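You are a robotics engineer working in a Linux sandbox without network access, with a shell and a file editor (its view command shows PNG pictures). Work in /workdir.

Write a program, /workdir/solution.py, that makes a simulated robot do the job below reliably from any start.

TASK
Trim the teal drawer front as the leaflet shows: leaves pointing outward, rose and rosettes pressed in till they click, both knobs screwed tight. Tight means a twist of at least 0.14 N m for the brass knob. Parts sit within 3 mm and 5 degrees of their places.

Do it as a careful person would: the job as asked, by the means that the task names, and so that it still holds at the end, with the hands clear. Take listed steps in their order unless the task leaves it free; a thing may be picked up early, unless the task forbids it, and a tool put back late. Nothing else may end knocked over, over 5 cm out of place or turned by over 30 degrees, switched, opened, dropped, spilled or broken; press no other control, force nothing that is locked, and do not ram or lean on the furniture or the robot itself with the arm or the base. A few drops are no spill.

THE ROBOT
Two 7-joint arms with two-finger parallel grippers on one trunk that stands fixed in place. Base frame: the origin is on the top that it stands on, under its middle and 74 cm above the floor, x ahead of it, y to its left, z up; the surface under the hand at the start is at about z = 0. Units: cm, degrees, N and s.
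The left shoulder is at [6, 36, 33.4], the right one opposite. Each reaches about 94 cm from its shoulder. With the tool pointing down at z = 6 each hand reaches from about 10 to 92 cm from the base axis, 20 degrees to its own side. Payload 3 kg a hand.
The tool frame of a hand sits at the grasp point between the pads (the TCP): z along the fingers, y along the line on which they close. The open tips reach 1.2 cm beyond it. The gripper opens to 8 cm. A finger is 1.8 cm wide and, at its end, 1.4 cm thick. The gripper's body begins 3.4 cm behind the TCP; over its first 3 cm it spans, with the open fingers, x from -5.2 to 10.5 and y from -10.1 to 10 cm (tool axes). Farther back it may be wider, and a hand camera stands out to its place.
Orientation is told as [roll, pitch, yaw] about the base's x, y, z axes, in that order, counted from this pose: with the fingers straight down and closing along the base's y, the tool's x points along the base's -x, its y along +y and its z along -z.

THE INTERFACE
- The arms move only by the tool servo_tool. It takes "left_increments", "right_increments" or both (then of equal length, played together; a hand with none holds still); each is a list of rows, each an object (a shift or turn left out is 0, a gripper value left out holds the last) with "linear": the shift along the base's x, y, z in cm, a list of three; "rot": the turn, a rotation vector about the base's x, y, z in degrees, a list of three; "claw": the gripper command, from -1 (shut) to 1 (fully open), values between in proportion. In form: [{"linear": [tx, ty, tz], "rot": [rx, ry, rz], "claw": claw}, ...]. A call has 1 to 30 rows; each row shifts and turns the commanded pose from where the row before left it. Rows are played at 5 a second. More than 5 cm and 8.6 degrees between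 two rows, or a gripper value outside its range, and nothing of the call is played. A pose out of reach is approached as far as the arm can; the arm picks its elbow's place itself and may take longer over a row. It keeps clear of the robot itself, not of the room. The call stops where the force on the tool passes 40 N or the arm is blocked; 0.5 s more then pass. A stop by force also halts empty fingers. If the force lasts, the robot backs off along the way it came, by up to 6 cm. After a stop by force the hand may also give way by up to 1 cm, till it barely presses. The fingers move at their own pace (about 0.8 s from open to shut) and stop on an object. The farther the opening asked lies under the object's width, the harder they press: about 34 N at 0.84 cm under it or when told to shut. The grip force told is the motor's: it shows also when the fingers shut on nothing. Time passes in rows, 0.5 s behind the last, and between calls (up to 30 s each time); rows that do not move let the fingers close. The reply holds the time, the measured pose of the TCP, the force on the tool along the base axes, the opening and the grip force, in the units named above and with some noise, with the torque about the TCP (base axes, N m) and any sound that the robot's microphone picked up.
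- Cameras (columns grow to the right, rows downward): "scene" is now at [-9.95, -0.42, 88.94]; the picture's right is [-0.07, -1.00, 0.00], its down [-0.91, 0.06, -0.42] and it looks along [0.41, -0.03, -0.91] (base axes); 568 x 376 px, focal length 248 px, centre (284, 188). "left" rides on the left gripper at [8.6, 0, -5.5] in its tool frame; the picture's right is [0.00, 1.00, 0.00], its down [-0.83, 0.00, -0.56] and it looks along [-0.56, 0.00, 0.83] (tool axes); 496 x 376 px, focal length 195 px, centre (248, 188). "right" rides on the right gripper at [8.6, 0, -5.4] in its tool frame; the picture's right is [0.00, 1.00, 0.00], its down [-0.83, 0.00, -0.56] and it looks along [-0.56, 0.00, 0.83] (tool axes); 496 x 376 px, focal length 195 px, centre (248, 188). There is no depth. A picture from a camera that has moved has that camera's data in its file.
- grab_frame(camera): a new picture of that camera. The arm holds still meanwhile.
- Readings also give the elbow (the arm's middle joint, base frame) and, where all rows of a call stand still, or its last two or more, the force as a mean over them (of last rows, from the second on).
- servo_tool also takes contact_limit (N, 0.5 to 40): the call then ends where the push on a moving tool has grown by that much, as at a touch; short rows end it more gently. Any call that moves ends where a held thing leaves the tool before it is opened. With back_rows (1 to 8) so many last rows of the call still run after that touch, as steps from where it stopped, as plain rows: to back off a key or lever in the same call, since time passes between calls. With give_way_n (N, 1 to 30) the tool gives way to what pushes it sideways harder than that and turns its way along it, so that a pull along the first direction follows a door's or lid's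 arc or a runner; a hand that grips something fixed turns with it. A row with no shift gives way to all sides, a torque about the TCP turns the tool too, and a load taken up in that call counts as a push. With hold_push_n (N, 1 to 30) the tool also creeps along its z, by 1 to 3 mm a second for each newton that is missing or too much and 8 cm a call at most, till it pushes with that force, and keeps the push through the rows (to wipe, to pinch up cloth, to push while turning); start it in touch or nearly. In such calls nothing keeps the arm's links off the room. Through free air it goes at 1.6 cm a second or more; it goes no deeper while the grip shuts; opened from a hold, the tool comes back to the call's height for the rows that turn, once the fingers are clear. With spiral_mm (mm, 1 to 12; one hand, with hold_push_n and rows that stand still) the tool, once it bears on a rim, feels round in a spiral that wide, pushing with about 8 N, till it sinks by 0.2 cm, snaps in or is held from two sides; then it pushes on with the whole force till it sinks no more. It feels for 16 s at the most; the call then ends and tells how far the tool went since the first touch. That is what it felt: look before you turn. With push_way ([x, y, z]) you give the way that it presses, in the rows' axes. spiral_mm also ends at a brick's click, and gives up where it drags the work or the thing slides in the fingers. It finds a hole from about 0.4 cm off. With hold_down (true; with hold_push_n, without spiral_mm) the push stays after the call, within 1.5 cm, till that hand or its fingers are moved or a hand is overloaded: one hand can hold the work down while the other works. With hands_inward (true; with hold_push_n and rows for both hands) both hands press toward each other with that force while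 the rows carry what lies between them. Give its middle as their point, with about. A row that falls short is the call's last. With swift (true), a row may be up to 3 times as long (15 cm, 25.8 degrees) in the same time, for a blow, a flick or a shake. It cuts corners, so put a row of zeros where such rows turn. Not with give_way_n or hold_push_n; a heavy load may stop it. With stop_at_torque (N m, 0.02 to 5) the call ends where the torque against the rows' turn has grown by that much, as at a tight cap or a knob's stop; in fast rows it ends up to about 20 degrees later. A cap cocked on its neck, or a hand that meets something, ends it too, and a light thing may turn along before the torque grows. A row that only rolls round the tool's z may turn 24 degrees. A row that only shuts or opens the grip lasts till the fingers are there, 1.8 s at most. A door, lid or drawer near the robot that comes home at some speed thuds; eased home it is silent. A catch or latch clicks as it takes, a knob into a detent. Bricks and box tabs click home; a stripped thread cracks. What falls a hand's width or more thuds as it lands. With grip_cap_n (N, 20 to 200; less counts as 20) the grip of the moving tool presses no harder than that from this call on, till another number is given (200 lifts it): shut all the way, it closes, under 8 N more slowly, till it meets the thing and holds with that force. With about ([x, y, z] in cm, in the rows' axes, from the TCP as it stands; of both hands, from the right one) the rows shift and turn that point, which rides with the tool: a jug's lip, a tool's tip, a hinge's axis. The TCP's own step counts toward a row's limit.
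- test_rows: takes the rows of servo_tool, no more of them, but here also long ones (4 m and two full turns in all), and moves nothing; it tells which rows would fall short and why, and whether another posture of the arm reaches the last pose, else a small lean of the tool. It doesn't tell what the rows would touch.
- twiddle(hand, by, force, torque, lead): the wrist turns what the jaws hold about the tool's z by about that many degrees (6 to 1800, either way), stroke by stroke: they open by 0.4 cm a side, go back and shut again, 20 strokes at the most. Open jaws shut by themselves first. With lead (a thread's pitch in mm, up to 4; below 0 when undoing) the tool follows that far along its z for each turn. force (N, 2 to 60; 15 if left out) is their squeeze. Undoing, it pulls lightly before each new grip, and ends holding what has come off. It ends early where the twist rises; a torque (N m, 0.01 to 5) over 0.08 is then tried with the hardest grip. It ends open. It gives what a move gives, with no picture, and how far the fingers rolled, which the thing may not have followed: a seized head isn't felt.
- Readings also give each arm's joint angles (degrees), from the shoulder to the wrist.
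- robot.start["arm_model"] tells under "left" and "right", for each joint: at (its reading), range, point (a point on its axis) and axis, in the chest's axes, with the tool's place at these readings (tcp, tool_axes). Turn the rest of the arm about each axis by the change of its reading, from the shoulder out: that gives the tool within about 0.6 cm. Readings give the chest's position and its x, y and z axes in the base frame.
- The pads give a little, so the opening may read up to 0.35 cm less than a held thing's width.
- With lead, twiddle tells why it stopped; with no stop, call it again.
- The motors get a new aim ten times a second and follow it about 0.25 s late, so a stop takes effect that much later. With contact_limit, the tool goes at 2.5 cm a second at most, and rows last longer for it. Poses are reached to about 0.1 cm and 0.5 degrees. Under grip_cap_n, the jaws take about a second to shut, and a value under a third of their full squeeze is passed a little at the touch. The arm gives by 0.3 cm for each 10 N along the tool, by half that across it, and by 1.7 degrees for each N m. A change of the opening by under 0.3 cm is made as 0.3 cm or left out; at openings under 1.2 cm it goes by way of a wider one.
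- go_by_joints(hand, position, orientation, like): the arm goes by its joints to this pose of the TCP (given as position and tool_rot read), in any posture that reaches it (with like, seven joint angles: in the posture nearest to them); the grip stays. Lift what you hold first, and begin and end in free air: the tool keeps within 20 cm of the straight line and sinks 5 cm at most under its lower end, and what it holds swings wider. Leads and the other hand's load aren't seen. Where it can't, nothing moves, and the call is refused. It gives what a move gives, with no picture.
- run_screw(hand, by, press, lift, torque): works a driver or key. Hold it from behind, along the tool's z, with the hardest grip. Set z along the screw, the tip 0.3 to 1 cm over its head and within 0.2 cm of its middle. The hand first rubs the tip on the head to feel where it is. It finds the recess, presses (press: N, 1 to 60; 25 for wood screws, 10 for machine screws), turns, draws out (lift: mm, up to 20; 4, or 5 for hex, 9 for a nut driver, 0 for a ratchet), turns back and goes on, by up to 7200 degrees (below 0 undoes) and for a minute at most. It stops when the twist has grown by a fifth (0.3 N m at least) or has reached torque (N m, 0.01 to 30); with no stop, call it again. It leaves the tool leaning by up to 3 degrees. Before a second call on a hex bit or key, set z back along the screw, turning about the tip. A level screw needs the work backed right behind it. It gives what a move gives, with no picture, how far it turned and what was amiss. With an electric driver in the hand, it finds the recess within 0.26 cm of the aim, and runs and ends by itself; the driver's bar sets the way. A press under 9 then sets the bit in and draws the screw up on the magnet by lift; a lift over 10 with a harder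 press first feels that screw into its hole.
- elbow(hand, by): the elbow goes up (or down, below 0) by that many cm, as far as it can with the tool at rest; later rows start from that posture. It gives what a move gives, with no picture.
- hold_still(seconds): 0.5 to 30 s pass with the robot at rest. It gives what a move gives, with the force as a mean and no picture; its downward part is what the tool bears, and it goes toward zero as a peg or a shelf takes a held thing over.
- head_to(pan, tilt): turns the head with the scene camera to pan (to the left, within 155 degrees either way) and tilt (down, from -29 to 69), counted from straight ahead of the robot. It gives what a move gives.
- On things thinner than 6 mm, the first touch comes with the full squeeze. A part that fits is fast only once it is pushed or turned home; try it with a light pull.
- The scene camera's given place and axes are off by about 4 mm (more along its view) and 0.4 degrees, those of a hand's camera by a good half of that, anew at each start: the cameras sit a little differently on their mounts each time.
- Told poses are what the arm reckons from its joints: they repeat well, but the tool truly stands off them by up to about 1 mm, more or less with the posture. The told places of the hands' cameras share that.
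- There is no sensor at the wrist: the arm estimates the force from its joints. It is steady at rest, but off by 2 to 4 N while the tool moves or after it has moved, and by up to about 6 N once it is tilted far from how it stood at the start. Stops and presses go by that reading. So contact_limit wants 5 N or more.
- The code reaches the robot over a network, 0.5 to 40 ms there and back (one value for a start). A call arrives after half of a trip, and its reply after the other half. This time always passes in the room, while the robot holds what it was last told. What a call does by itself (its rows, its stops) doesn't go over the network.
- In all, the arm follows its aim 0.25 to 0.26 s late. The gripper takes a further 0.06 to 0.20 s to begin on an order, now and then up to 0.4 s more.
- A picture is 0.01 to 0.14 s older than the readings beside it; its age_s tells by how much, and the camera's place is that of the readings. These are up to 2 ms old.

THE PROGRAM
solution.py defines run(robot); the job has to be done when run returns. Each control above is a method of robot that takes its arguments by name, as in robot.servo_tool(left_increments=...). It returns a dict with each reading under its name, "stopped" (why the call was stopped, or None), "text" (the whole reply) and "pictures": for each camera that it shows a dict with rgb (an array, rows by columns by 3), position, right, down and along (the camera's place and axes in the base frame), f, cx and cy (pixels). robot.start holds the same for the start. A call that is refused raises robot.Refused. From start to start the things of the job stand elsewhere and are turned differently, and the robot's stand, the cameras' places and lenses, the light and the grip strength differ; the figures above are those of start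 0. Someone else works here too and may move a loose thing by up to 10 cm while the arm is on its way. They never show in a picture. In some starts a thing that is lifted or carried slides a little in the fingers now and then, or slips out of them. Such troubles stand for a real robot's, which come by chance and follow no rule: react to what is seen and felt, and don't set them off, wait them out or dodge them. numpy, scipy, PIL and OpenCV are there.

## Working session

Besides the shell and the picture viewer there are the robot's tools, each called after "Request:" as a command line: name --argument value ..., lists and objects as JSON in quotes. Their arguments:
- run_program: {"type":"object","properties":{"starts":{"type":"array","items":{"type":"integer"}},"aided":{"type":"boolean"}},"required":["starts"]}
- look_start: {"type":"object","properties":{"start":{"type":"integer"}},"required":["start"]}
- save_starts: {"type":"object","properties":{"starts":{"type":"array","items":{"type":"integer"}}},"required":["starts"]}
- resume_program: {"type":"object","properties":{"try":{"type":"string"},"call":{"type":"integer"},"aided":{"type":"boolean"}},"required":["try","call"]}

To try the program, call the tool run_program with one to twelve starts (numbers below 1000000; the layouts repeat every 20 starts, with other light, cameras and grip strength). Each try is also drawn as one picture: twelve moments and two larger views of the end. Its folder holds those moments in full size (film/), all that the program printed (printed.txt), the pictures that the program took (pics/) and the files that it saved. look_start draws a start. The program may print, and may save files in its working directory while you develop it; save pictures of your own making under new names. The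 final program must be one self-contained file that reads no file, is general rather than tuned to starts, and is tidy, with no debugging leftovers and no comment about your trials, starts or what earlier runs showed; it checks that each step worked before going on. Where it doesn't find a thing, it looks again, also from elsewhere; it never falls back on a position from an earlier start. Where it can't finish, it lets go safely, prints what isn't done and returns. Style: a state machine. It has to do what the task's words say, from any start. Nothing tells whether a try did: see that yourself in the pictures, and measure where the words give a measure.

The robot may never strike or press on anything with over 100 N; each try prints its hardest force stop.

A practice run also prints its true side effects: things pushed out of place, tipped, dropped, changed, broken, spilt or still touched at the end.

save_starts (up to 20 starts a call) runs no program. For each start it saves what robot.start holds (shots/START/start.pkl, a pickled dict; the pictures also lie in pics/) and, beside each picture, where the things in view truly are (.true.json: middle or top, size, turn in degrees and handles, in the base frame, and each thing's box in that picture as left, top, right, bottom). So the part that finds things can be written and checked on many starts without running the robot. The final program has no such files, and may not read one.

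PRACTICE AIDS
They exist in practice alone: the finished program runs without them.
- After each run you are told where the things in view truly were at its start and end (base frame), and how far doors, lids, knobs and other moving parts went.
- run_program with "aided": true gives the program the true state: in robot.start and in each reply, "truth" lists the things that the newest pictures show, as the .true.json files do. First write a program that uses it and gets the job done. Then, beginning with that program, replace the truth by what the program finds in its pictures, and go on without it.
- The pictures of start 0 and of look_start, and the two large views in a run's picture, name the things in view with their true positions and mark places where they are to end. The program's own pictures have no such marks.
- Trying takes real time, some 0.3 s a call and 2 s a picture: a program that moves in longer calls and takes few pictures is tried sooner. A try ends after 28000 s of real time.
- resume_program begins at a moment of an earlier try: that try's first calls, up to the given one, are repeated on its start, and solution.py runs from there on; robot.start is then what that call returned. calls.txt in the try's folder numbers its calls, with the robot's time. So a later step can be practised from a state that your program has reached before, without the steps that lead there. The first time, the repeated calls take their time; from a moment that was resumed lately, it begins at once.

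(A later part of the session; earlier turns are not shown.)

View /workdir/v/a.png

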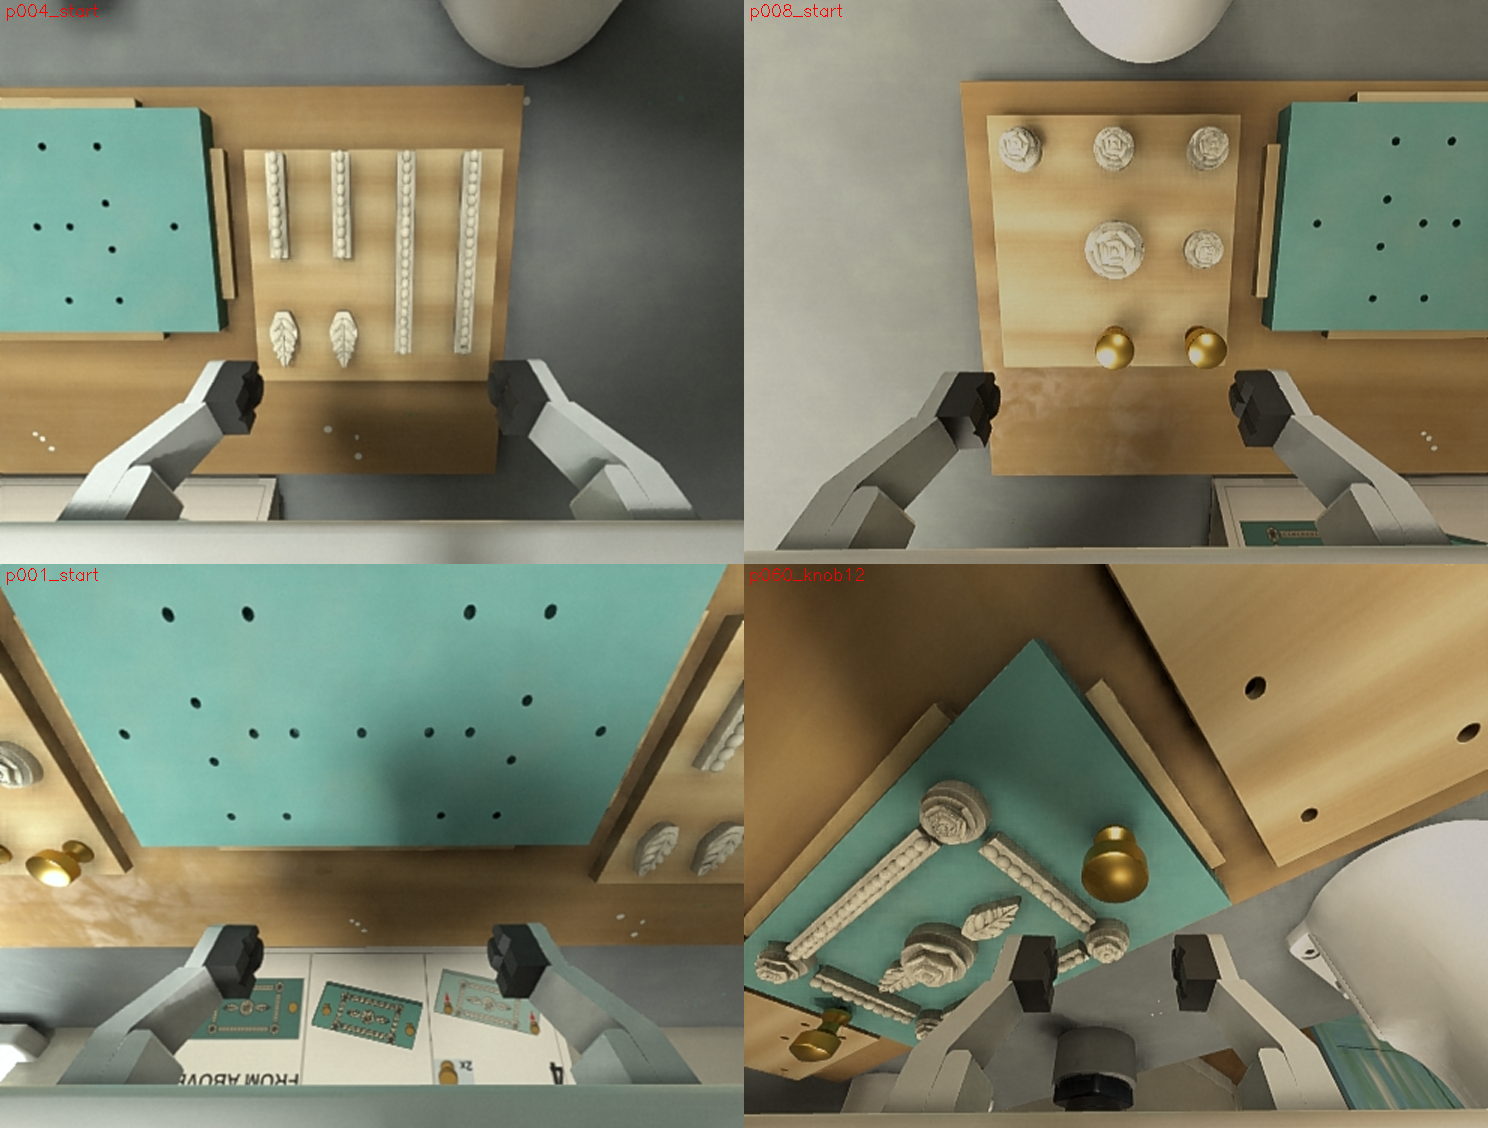

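```bash
cd /workdir && grep -h "twidd" runs/012_start*/log.txt | cut -c1-420 | head -8; grep -h "left the tool" runs/*/log.txt | cut -c1-330 | head -5; grep -h "spiral" runs/014*/log.txt | sed 's/.*push_way[^}]*}//' | cut -c1-260 | sort | uniq -c | sort -rn | head -14; grep -h "heard" runs/014*/log.txt | sed 's/.*heard/heard/' | sort | uniq -c; python3 - <<'E'
import pickle
r=pickle.load(open('/workdir/runs/014_start21/p011_rose0.pkl','rb'))
print(r.keys()); print(r['last'].keys()); print(r['truth'][:3])
E
```

```text
78  112.1 go_by l 40.64 9.42 12.93 | 0.0 6.4 154.1 F -1.1 -0.4 -0.4 g 0.0 23.9 [32, 3, 5, 154, -5, 17, -164]  heard: thud | stopped (left hand): the held thing left the tool; the commanded pose is now the measured one
264  367.6 servo l 28.48 36.05 9.73 | -0.3 0.0 179.6 F -0.4 0.5 0.4 g 0.0 25.2   stopped in row 5 (left hand): the held thing left the tool; the commanded pose is now the measured one
232  321.5 servo l 33.59 41.11 5.31 | 0.0 0.3 0.1 F -0.1 -0.9 0.3 g 0.0 20.8   stopped in row 5 (left hand): the held thing left the tool; the commanded pose is now the measured one
      1  the right tool went since the first touch: [0.16, -0.05, -0.01] | stopped in row 3 (right hand): it sank and bears again, or is held from two sides; the commanded pose is now the measured one
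      1  the right tool went since the first touch: [0.12, -0.02, 0.03] | stopped in row 3 (right hand): it sank and bears again, or is held from two sides; the commanded pose is now the measured one
      1  the right tool went since the first touch: [0.1, -0.01, -0.67] | stopped in row 3 (right hand): it sank and bears again, or is held from two sides; the commanded pose is now the measured one
      1  the right tool went since the first touch: [0.09, -0.01, -0.04]
      1  the right tool went since the first touch: [0.04, -0.08, -0.21] | stopped in row 3 (right hand): it sank and bears again, or is held from two sides; the commanded pose is now the measured one
      1  the right tool went since the first touch: [0.01, -0.1, 0.0] | stopped in row 3 (right hand): it sank and bears again, or is held from two sides; the commanded pose is now the measured one
      1  the right tool went since the first touch: [-0.22, 0.16, -0.29] | stopped in row 3 (right hand): it sank and bears again, or is held from two sides; the commanded pose is now the measured one
      1  the right tool went since the first touch: [-0.11, -0.19, 0.03] | stopped in row 3 (right hand): it sank and bears again, or is held from two sides; the commanded pose is now the measured one
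      1  the right tool went since the first touch: [-0.07, -0.11, -0.61] | stopped in row 3 (right hand): it sank and bears again, or is held from two sides; the commanded pose is now the measured one
      1  the right tool went since the first touch: [-0.04, -0.1, -0.6] | stopped in row 3 (right hand): it sank and bears again, or is held from two sides; the commanded pose is now the measured one
      1  the right tool went since the first touch: [-0.03, -0.04, -0.57] | stopped in row 3 (right hand): it sank and bears again, or is held from two sides; the commanded pose is now the measured one
      1  the right tool went since the first touch: [-0.02, 0.0, -0.01] | stopped in row 3 (right hand): it sank and bears again, or is held from two sides; the commanded pose is now the measured one
      1  the left tool went since the first touch: [0.6, 0.01, -0.88] | stopped in row 3 (left hand): it sank and bears again, or is held from two sides; the commanded pose is now the measured one
      1  the left tool went since the first touch: [0.58, 0.16, -0.86] | stopped in row 3 (left hand): it sank and bears again, or is held from two sides; the commanded pose is now the measured one
     58 heard: snap
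dict_keys(['stopped', 'text', 'taken', 'truth', 'pictures', 'last'])
dict_keys(['stopped', 'text', 'clock', 'left_position', 'left_tool_rot', 'left_contact_force', 'left_ft_torque', 'left_finger_gap', 'left_finger_force', 'left_joint angles', 'left_elbow', 'right_position', 'right_tool_rot', 'right_contact_force', 'right_ft_torque', 'right_finger_gap', 'right_finger_force', 'right_joint angles', 'right_elbow', 'chest position', 'chest axes', 'head pan, tilt', 'truth'])
[{'name': 'long beaded moulding', 'centre': [28.5, 31.0, 3.0], 'size': [16.0, 1.4, 2.2], 'yaw': 0.0, 'tilt': 0, 'foot_top_z': [1.9, 4.1]}, {'name': 'long beaded moulding', 'centre': [28.5, 26.0, 3.0], 'size': [16.0, 1.4, 2.2], 'yaw': 0.0, 'tilt': 0, 'foot_top_z': [1.9, 4.1]}, {'name': 'short beaded moulding', 'centre': [24.5, 21.0, 3.0], 'size': [8.0, 1.4, 2.2], 'yaw': 0.0, 'tilt': 0, 'foot_top_z': [1.9, 4.1]}]
```

```bash
cd /workdir && grep -h " twid" runs/0*/log.txt | cut -c1-460 | head -8; grep -h -i "twiddle" runs/01[0-3]*/printed.txt runs/00*/printed.txt | cut -c1-400 | head; grep -l twiddle runs/*/calls.txt; grep -h "INSERT\|SPIRAL\|PRESS\|^PLAN" runs/014_start2[0-3]/log.txt | tr '\n' ' ' | sed 's/PLAN/\n/g' | cut -c1-190
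```

```text
375  557.3 twidd r 31.08 12.67 6.25 | -0.8 0.2 -77.2 F -0.5 -1.3 -2.8 g 4.49 0.0  {'by': 1800, 'lead': 1.0, 'torque': 0.2} fingers rolled: 1160.0 | strokes: 7
376  620.5 twidd r 31.11 12.69 6.09 | 0.1 -0.1 -67.5 F 0.7 -0.8 -1.1 g 4.49 0.0  {'by': 1800, 'lead': 1.0, 'torque': 0.2} fingers rolled: 890.0 | strokes: 6
377  645.1 twidd r 31.1 12.67 6.11 | 0.2 0.0 63.0 F 0.1 -0.4 -1.3 g 4.45 0.1  {'by': 1800, 'lead': 1.0, 'torque': 0.2} fingers rolled: 88.0 | strokes: 3 | stopped: the twist at the wrist rose to the torque asked for
404  691.8 twidd r 33.06 -16.82 7.84 | -2.0 -2.0 78.0 F 0.0 0.5 -0.9 g 4.45 0.7  {'by': 1800, 'lead': 1.0, 'torque': 0.2} stops so far: 1 | stopped: the arm was blocked (hand on something outside); the commanded pose is now the measured one | fingers rolled: 260.0 | strokes: 2
405  695.9 twidd r 32.64 -16.0 7.79 | -1.8 -2.3 77.8 F -0.6 -0.5 0.5 g 0.0 0.2  {'by': 1800, 'lead': 1.0, 'torque': 0.2} stops so far: 1 | fingers rolled: 0.0 | strokes: 0 | stopped: the jaws are shut, and hold nothing
406  698.0 twidd r 32.64 -16.0 7.79 | -1.8 -2.3 77.8 F -0.6 -0.6 0.5 g 0.0 0.0  {'by': 1800, 'lead': 1.0, 'torque': 0.2} stops so far: 1 | fingers rolled: 0.0 | strokes: 0 | stopped: the jaws are shut, and hold nothing
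r twiddle -> [26.03, 12.66, 6.4] [0.0, 0.4, -0.2] F [1.5, 0.9, -0.5] g 4.51 0.0 [73, 24, -5, 131, 6, 24, 64] ['fingers rolled: 720.0', 'strokes: 5']
r twiddle -> [26.14, 12.64, 6.12] [0.9, 0.8, -0.4] F [0.0, -0.7, -0.8] g 4.51 0.1 [71, 25, -4, 132, 6, 23, 63] ['fingers rolled: 720.0', 'strokes: 5']
r twiddle -> [26.17, 12.65, 6.01] [1.1, 0.6, -0.5] F [2.1, -2.2, 0.2] g 4.48 0.2 [71, 25, -3, 132, 6, 23, 63] ['fingers rolled: 720.0', 'strokes: 5']
r twiddle -> [26.16, 12.64, 6.0] [1.0, 0.6, -3.5] F [0.5, -1.0, -0.4] g 4.48 0.1 [72, 25, -4, 132, 6, 23, 66] ['fingers rolled: 2.0', 'strokes: 2', 'stopped: the twist at the wrist rose to the torque asked for']
runs/007_start0/calls.txt
runs/013_start7/calls.txt

 rose0 0.8 lean 0 [ 28.01 -33.57   2.69] [0.  0.  1.4] 6 INSERT [-0.03 -0.03  0.13] PRESS [-0.   -0.   -0.02] 
 leaf1 1.0 lean 0 [35.58 20.93  2.72] [-0.7   0.    1.35] 0 INSERT [0.01 0.01 0.75] SPIRAL [-0.02  0.29  0.03] 
 leaf2 1.0 lean 0 [35.55 26.03  2.72] [-0.7   0.    1.35] 0 INSERT [ 0.09 -0.08  0.  ] 
 rosette3 0.7 lean 0 [ 27.98 -26.49   2.69] [0.  0.  1.4] 23 INSERT [-0.03  0.01  0.46] PRESS [-0.02  0.03 -0.08] 
 rosette4 3.9 lean 8 [ 20.44 -26.53   2.69] [0.    0.    1.488] -12 INSERT [-0.    0.01  0.08] PRESS [ 0.04  0.02 -0.09] 
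 rosette5 4.0 lean 14 [ 20.45 -33.56   2.69] [0.    0.    1.554] 29 INSERT [0.01 0.1  0.08] PRESS [ 0.07  0.11 -0.18] 
 rosette6 4.2 lean 14 [ 20.44 -40.63   2.69] [0.    0.    1.554] -18 INSERT [0.05 0.01 0.12] PRESS [ 0.08  0.06 -0.12] 
 long7 5.6 lean 14 [28.25 31.05  2.72] [0.   0.   1.35] 180 INSERT [ 0.06 -0.1   0.05] 
 long8 1.0 lean 0 [28.19 36.11  2.72] [0.   0.   1.35] 0 INSERT [-0.   -0.04  0.81] SPIRAL [0.45 0.6  0.41] 
 short9 5.0 lean 14 [24.17 20.89  2.72] [-1.9    0.     1.504] 0 INSERT [ 0.02 -0.01  0.95] SPIRAL [ 0.47 -0.03  0.03] 
 short10 6.4 lean 14 [24.26 25.99  2.72] [1.9   0.    1.504] 180 INSERT [ 0.04 -0.03  0.03] 
 knob11 1.2 lean 0 [ 35.5  -33.57   2.69] [0.  0.  2.6] 5 INSERT [-0.05 -0.05  0.59] 
 knob12 1.8 lean 0 [ 35.46 -26.58   2.69] [0.  0.  2.6] 38 INSERT [0.01 0.02 0.56] 
 rose0 1.0 lean 0 [ 28.11 -38.49   2.7 ] [0.  0.  1.4] -7 INSERT [-0.1  -0.04  0.82] SPIRAL [ 0.02 -0.03  0.14] PRESS [ 0.03 -0.03 -0.05] 
 leaf1 0.5 lean 0 [35.71 15.97  2.73] [-0.7   0.    1.35] 0 INSERT [0.02 0.02 0.03] 
 leaf2 0.7 lean 0 [35.7  21.06  2.73] [-0.7   0.    1.35] 0 INSERT [ 0.1  -0.06  0.02] 
 rosette3 0.9 lean 0 [ 28.09 -31.39   2.7 ] [0.  0.  1.4] 11 INSERT [0.04 0.01 0.15] PRESS [ 0.07  0.04 -0.11] 
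 rosette4 3.0 lean 8 [ 20.68 -45.64   2.7 ] [0.    0.    1.488] -34 INSERT [-0.   -0.02  0.14] PRESS [ 0.02 -0.06 -0.03] 
 rosette5 4.3 lean 14 [ 20.53 -38.57   2.7 ] [0.    0.    1.554] -10 INSERT [0.08 0.01 0.14] PRESS [ 0.11  0.01 -0.05] 
 rosette6 4.3 lean 14 [ 20.51 -31.52   2.7 ] [0.    0.    1.554] 17 INSERT [0.07 0.01 0.12] PRESS [ 0.1   0.01 -0.03] 
 long7 3.0 lean 8 [28.32 26.11  2.73] [0.   0.   1.35] 180 INSERT [ 0.02 -0.04 -0.  ] 
 long8 0.8 lean 0 [28.26 31.21  2.73] [0.   0.   1.35] 0 INSERT [ 0.05 -0.08  0.04] 
 short9 4.9 lean 14 [24.36 15.93  2.73] [1.9   0.    1.504] 180 INSERT [0.05 0.01 0.92] SPIRAL [ 0.58 -0.03  0.03] 
 short10 5.0 lean 14 [24.4  21.04  2.73] [1.9   0.    1.504] 180 INSERT [0.01 0.02 0.85] SPIRAL [ 0.46 -0.06  0.03] 
 knob11 1.2 lean 0 [ 35.64 -38.47   2.7 ] [0.  0.  2.6] -5 INSERT [ 0.07 -0.03  0.63] 
 knob12 2.0 lean 0 [ 35.54 -31.43   2.7 ] [0.  0.  2.6] -37 INSERT [ 0.02 -0.03  0.53] 
 rose0 0.6 lean 0 [ 33.09 -33.48   2.74] [0.  0.  1.4] 6 INSERT [ 0.03 -0.    0.64] PRESS [ 0.05  0.01 -0.06] 
 leaf1 0.6 lean 0 [40.58 25.92  2.73] [-0.7   0.    1.35] 0 INSERT [-0.01  0.03  0.8 ] SPIRAL [ 0.15  0.21 -0.02] 
 leaf2 0.1 lean 0 [40.54 20.85  2.73] [-0.7   0.    1.35] 0 INSERT [ 0.06 -0.06 -0.03] 
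 rosette3 0.8 lean 0 [ 33.1  -26.38   2.74] [0.  0.  1.4] 20 INSERT [0.05 0.01 0.13] PRESS [0.03 0.   0.02] 
 rosette4 1.9 lean 0 [ 25.55 -26.39   2.74] [0.  0.  1.4] -19 INSERT [-0.06 -0.01  0.62] PRESS [ 0.01 -0.02 -0.05] 
 rosette5 2.6 lean 0 [ 25.54 -40.55   2.74] [0.  0.  1.4] -133 INSERT [-0.03  0.04  0.15] PRESS [0.   0.01 0.03] 
 rosette6 2.5 lean 8 [ 25.54 -33.47   2.74] [0.    0.    1.488] 8 INSERT [ 0.05 -0.    0.12] PRESS [ 0.06 -0.    0.  ] 
 long7 0.8 lean 0 [33.3  36.06  2.73] [0.   0.   1.35] 0 INSERT [ 0.04 -0.05  0.82] SPIRAL [ 0.13  0.18 -0.02] 
 long8 0.7 lean 0 [33.29 31.    2.73] [0.   0.   1.35] 0 INSERT [ 0.05 -0.05  0.77] SPIRAL [ 0.09  0.21 -0.04] 
 short9 4.4 lean 14 [29.13 20.87  2.73] [-1.9    0.     1.504] 0 INSERT [0.04 0.   0.95] SPIRAL [0.56 0.09 0.01] 
 short10 4.6 lean 14 [29.25 25.95  2.73] [-1.9    0.     1.504] 0 INSERT [ 0.02 -0.06  0.91] SPIRAL [ 0.59  0.06 -0.  ] 
 knob11 0.4 lean 0 [ 40.66 -33.52   2.74] [0.  0.  2.6] 4 INSERT [0.02 0.02 0.85] SPIRAL [ 0.05 -0.03  0.61] 
 knob12 1.3 lean 0 [ 40.59 -26.52   2.74] [0.  0.  2.6] 36 INSERT [ 0.   -0.03  0.6 ] 
 rose0 0.7 lean 0 [ 28.03 -28.46   2.73] [0.  0.  1.4] 19 INSERT [ 0.05 -0.02  0.75] SPIRAL [-0.02 -0.11  0.12] PRESS [-0.01 -0.07 -0.03] 
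 leaf1 1.4 lean 0 [35.77 25.82  2.72] [-0.7   0.    1.35] 0 INSERT [0.03 0.06 0.04] 
 leaf2 1.0 lean 0 [35.76 30.91  2.72] [-0.7   0.    1.35] 0 INSERT [0.04 0.05 0.72] SPIRAL [0.   0.08 0.  ] 
 rosette3 0.7 lean 0 [ 28.04 -21.42   2.73] [0.  0.  1.4] 33 INSERT [0.03 0.04 0.11] PRESS [ 0.05  0.06 -0.1 ] 
 rosette4 2.8 lean 8 [ 20.45 -21.46   2.73] [0.    0.    1.488] 25 INSERT [-0.02  0.03  0.71] SPIRAL [-0.05 -0.06  0.12] PRESS [-0.03 -0.04 -0.16] 
 rosette5 3.3 lean 8 [ 20.49 -28.52   2.73] [0.    0.    1.488] 27 INSERT [ 0.02 -0.01  0.12] PRESS [ 0.04  0.03 -0.19] 
 rosette6 4.2 lean 14 [ 20.55 -35.56   2.73] [0.    0.    1.554] 1 INSERT [-0.01 -0.01  0.64] PRESS [ 0.02 -0.03 -0.2 ] 
 long7 5.5 lean 14 [28.31 41.03  2.72] [0.   0.   1.35] 0 INSERT [ 0.01 -0.02  0.8 ] SPIRAL [-0.01  0.14 -0.  ] 
 long8 0.8 lean 0 [28.43 35.95  2.72] [0.   0.   1.35] 0 INSERT [ 0.06 -0.05  0.76] SPIRAL [-0.03  0.12 -0.03] 
 short9 6.4 lean 14 [24.48 30.88  2.72] [1.9   0.    1.504] 180 INSERT [0.   0.07 0.65] 
 short10 6.6 lean 14 [24.43 25.78  2.72] [1.9   0.    1.504] 180 INSERT [-0.02  0.04  0.01] 
 knob11 1.1 lean 0 [ 35.54 -28.44   2.73] [0.  0.  2.6] 14 INSERT [ 0.02 -0.    0.62] 
 knob12 1.9 lean 0 [ 35.49 -21.46   2.73] [0.  0.  2.6] -154 INSERT [-0.02  0.04  0.63] 
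```

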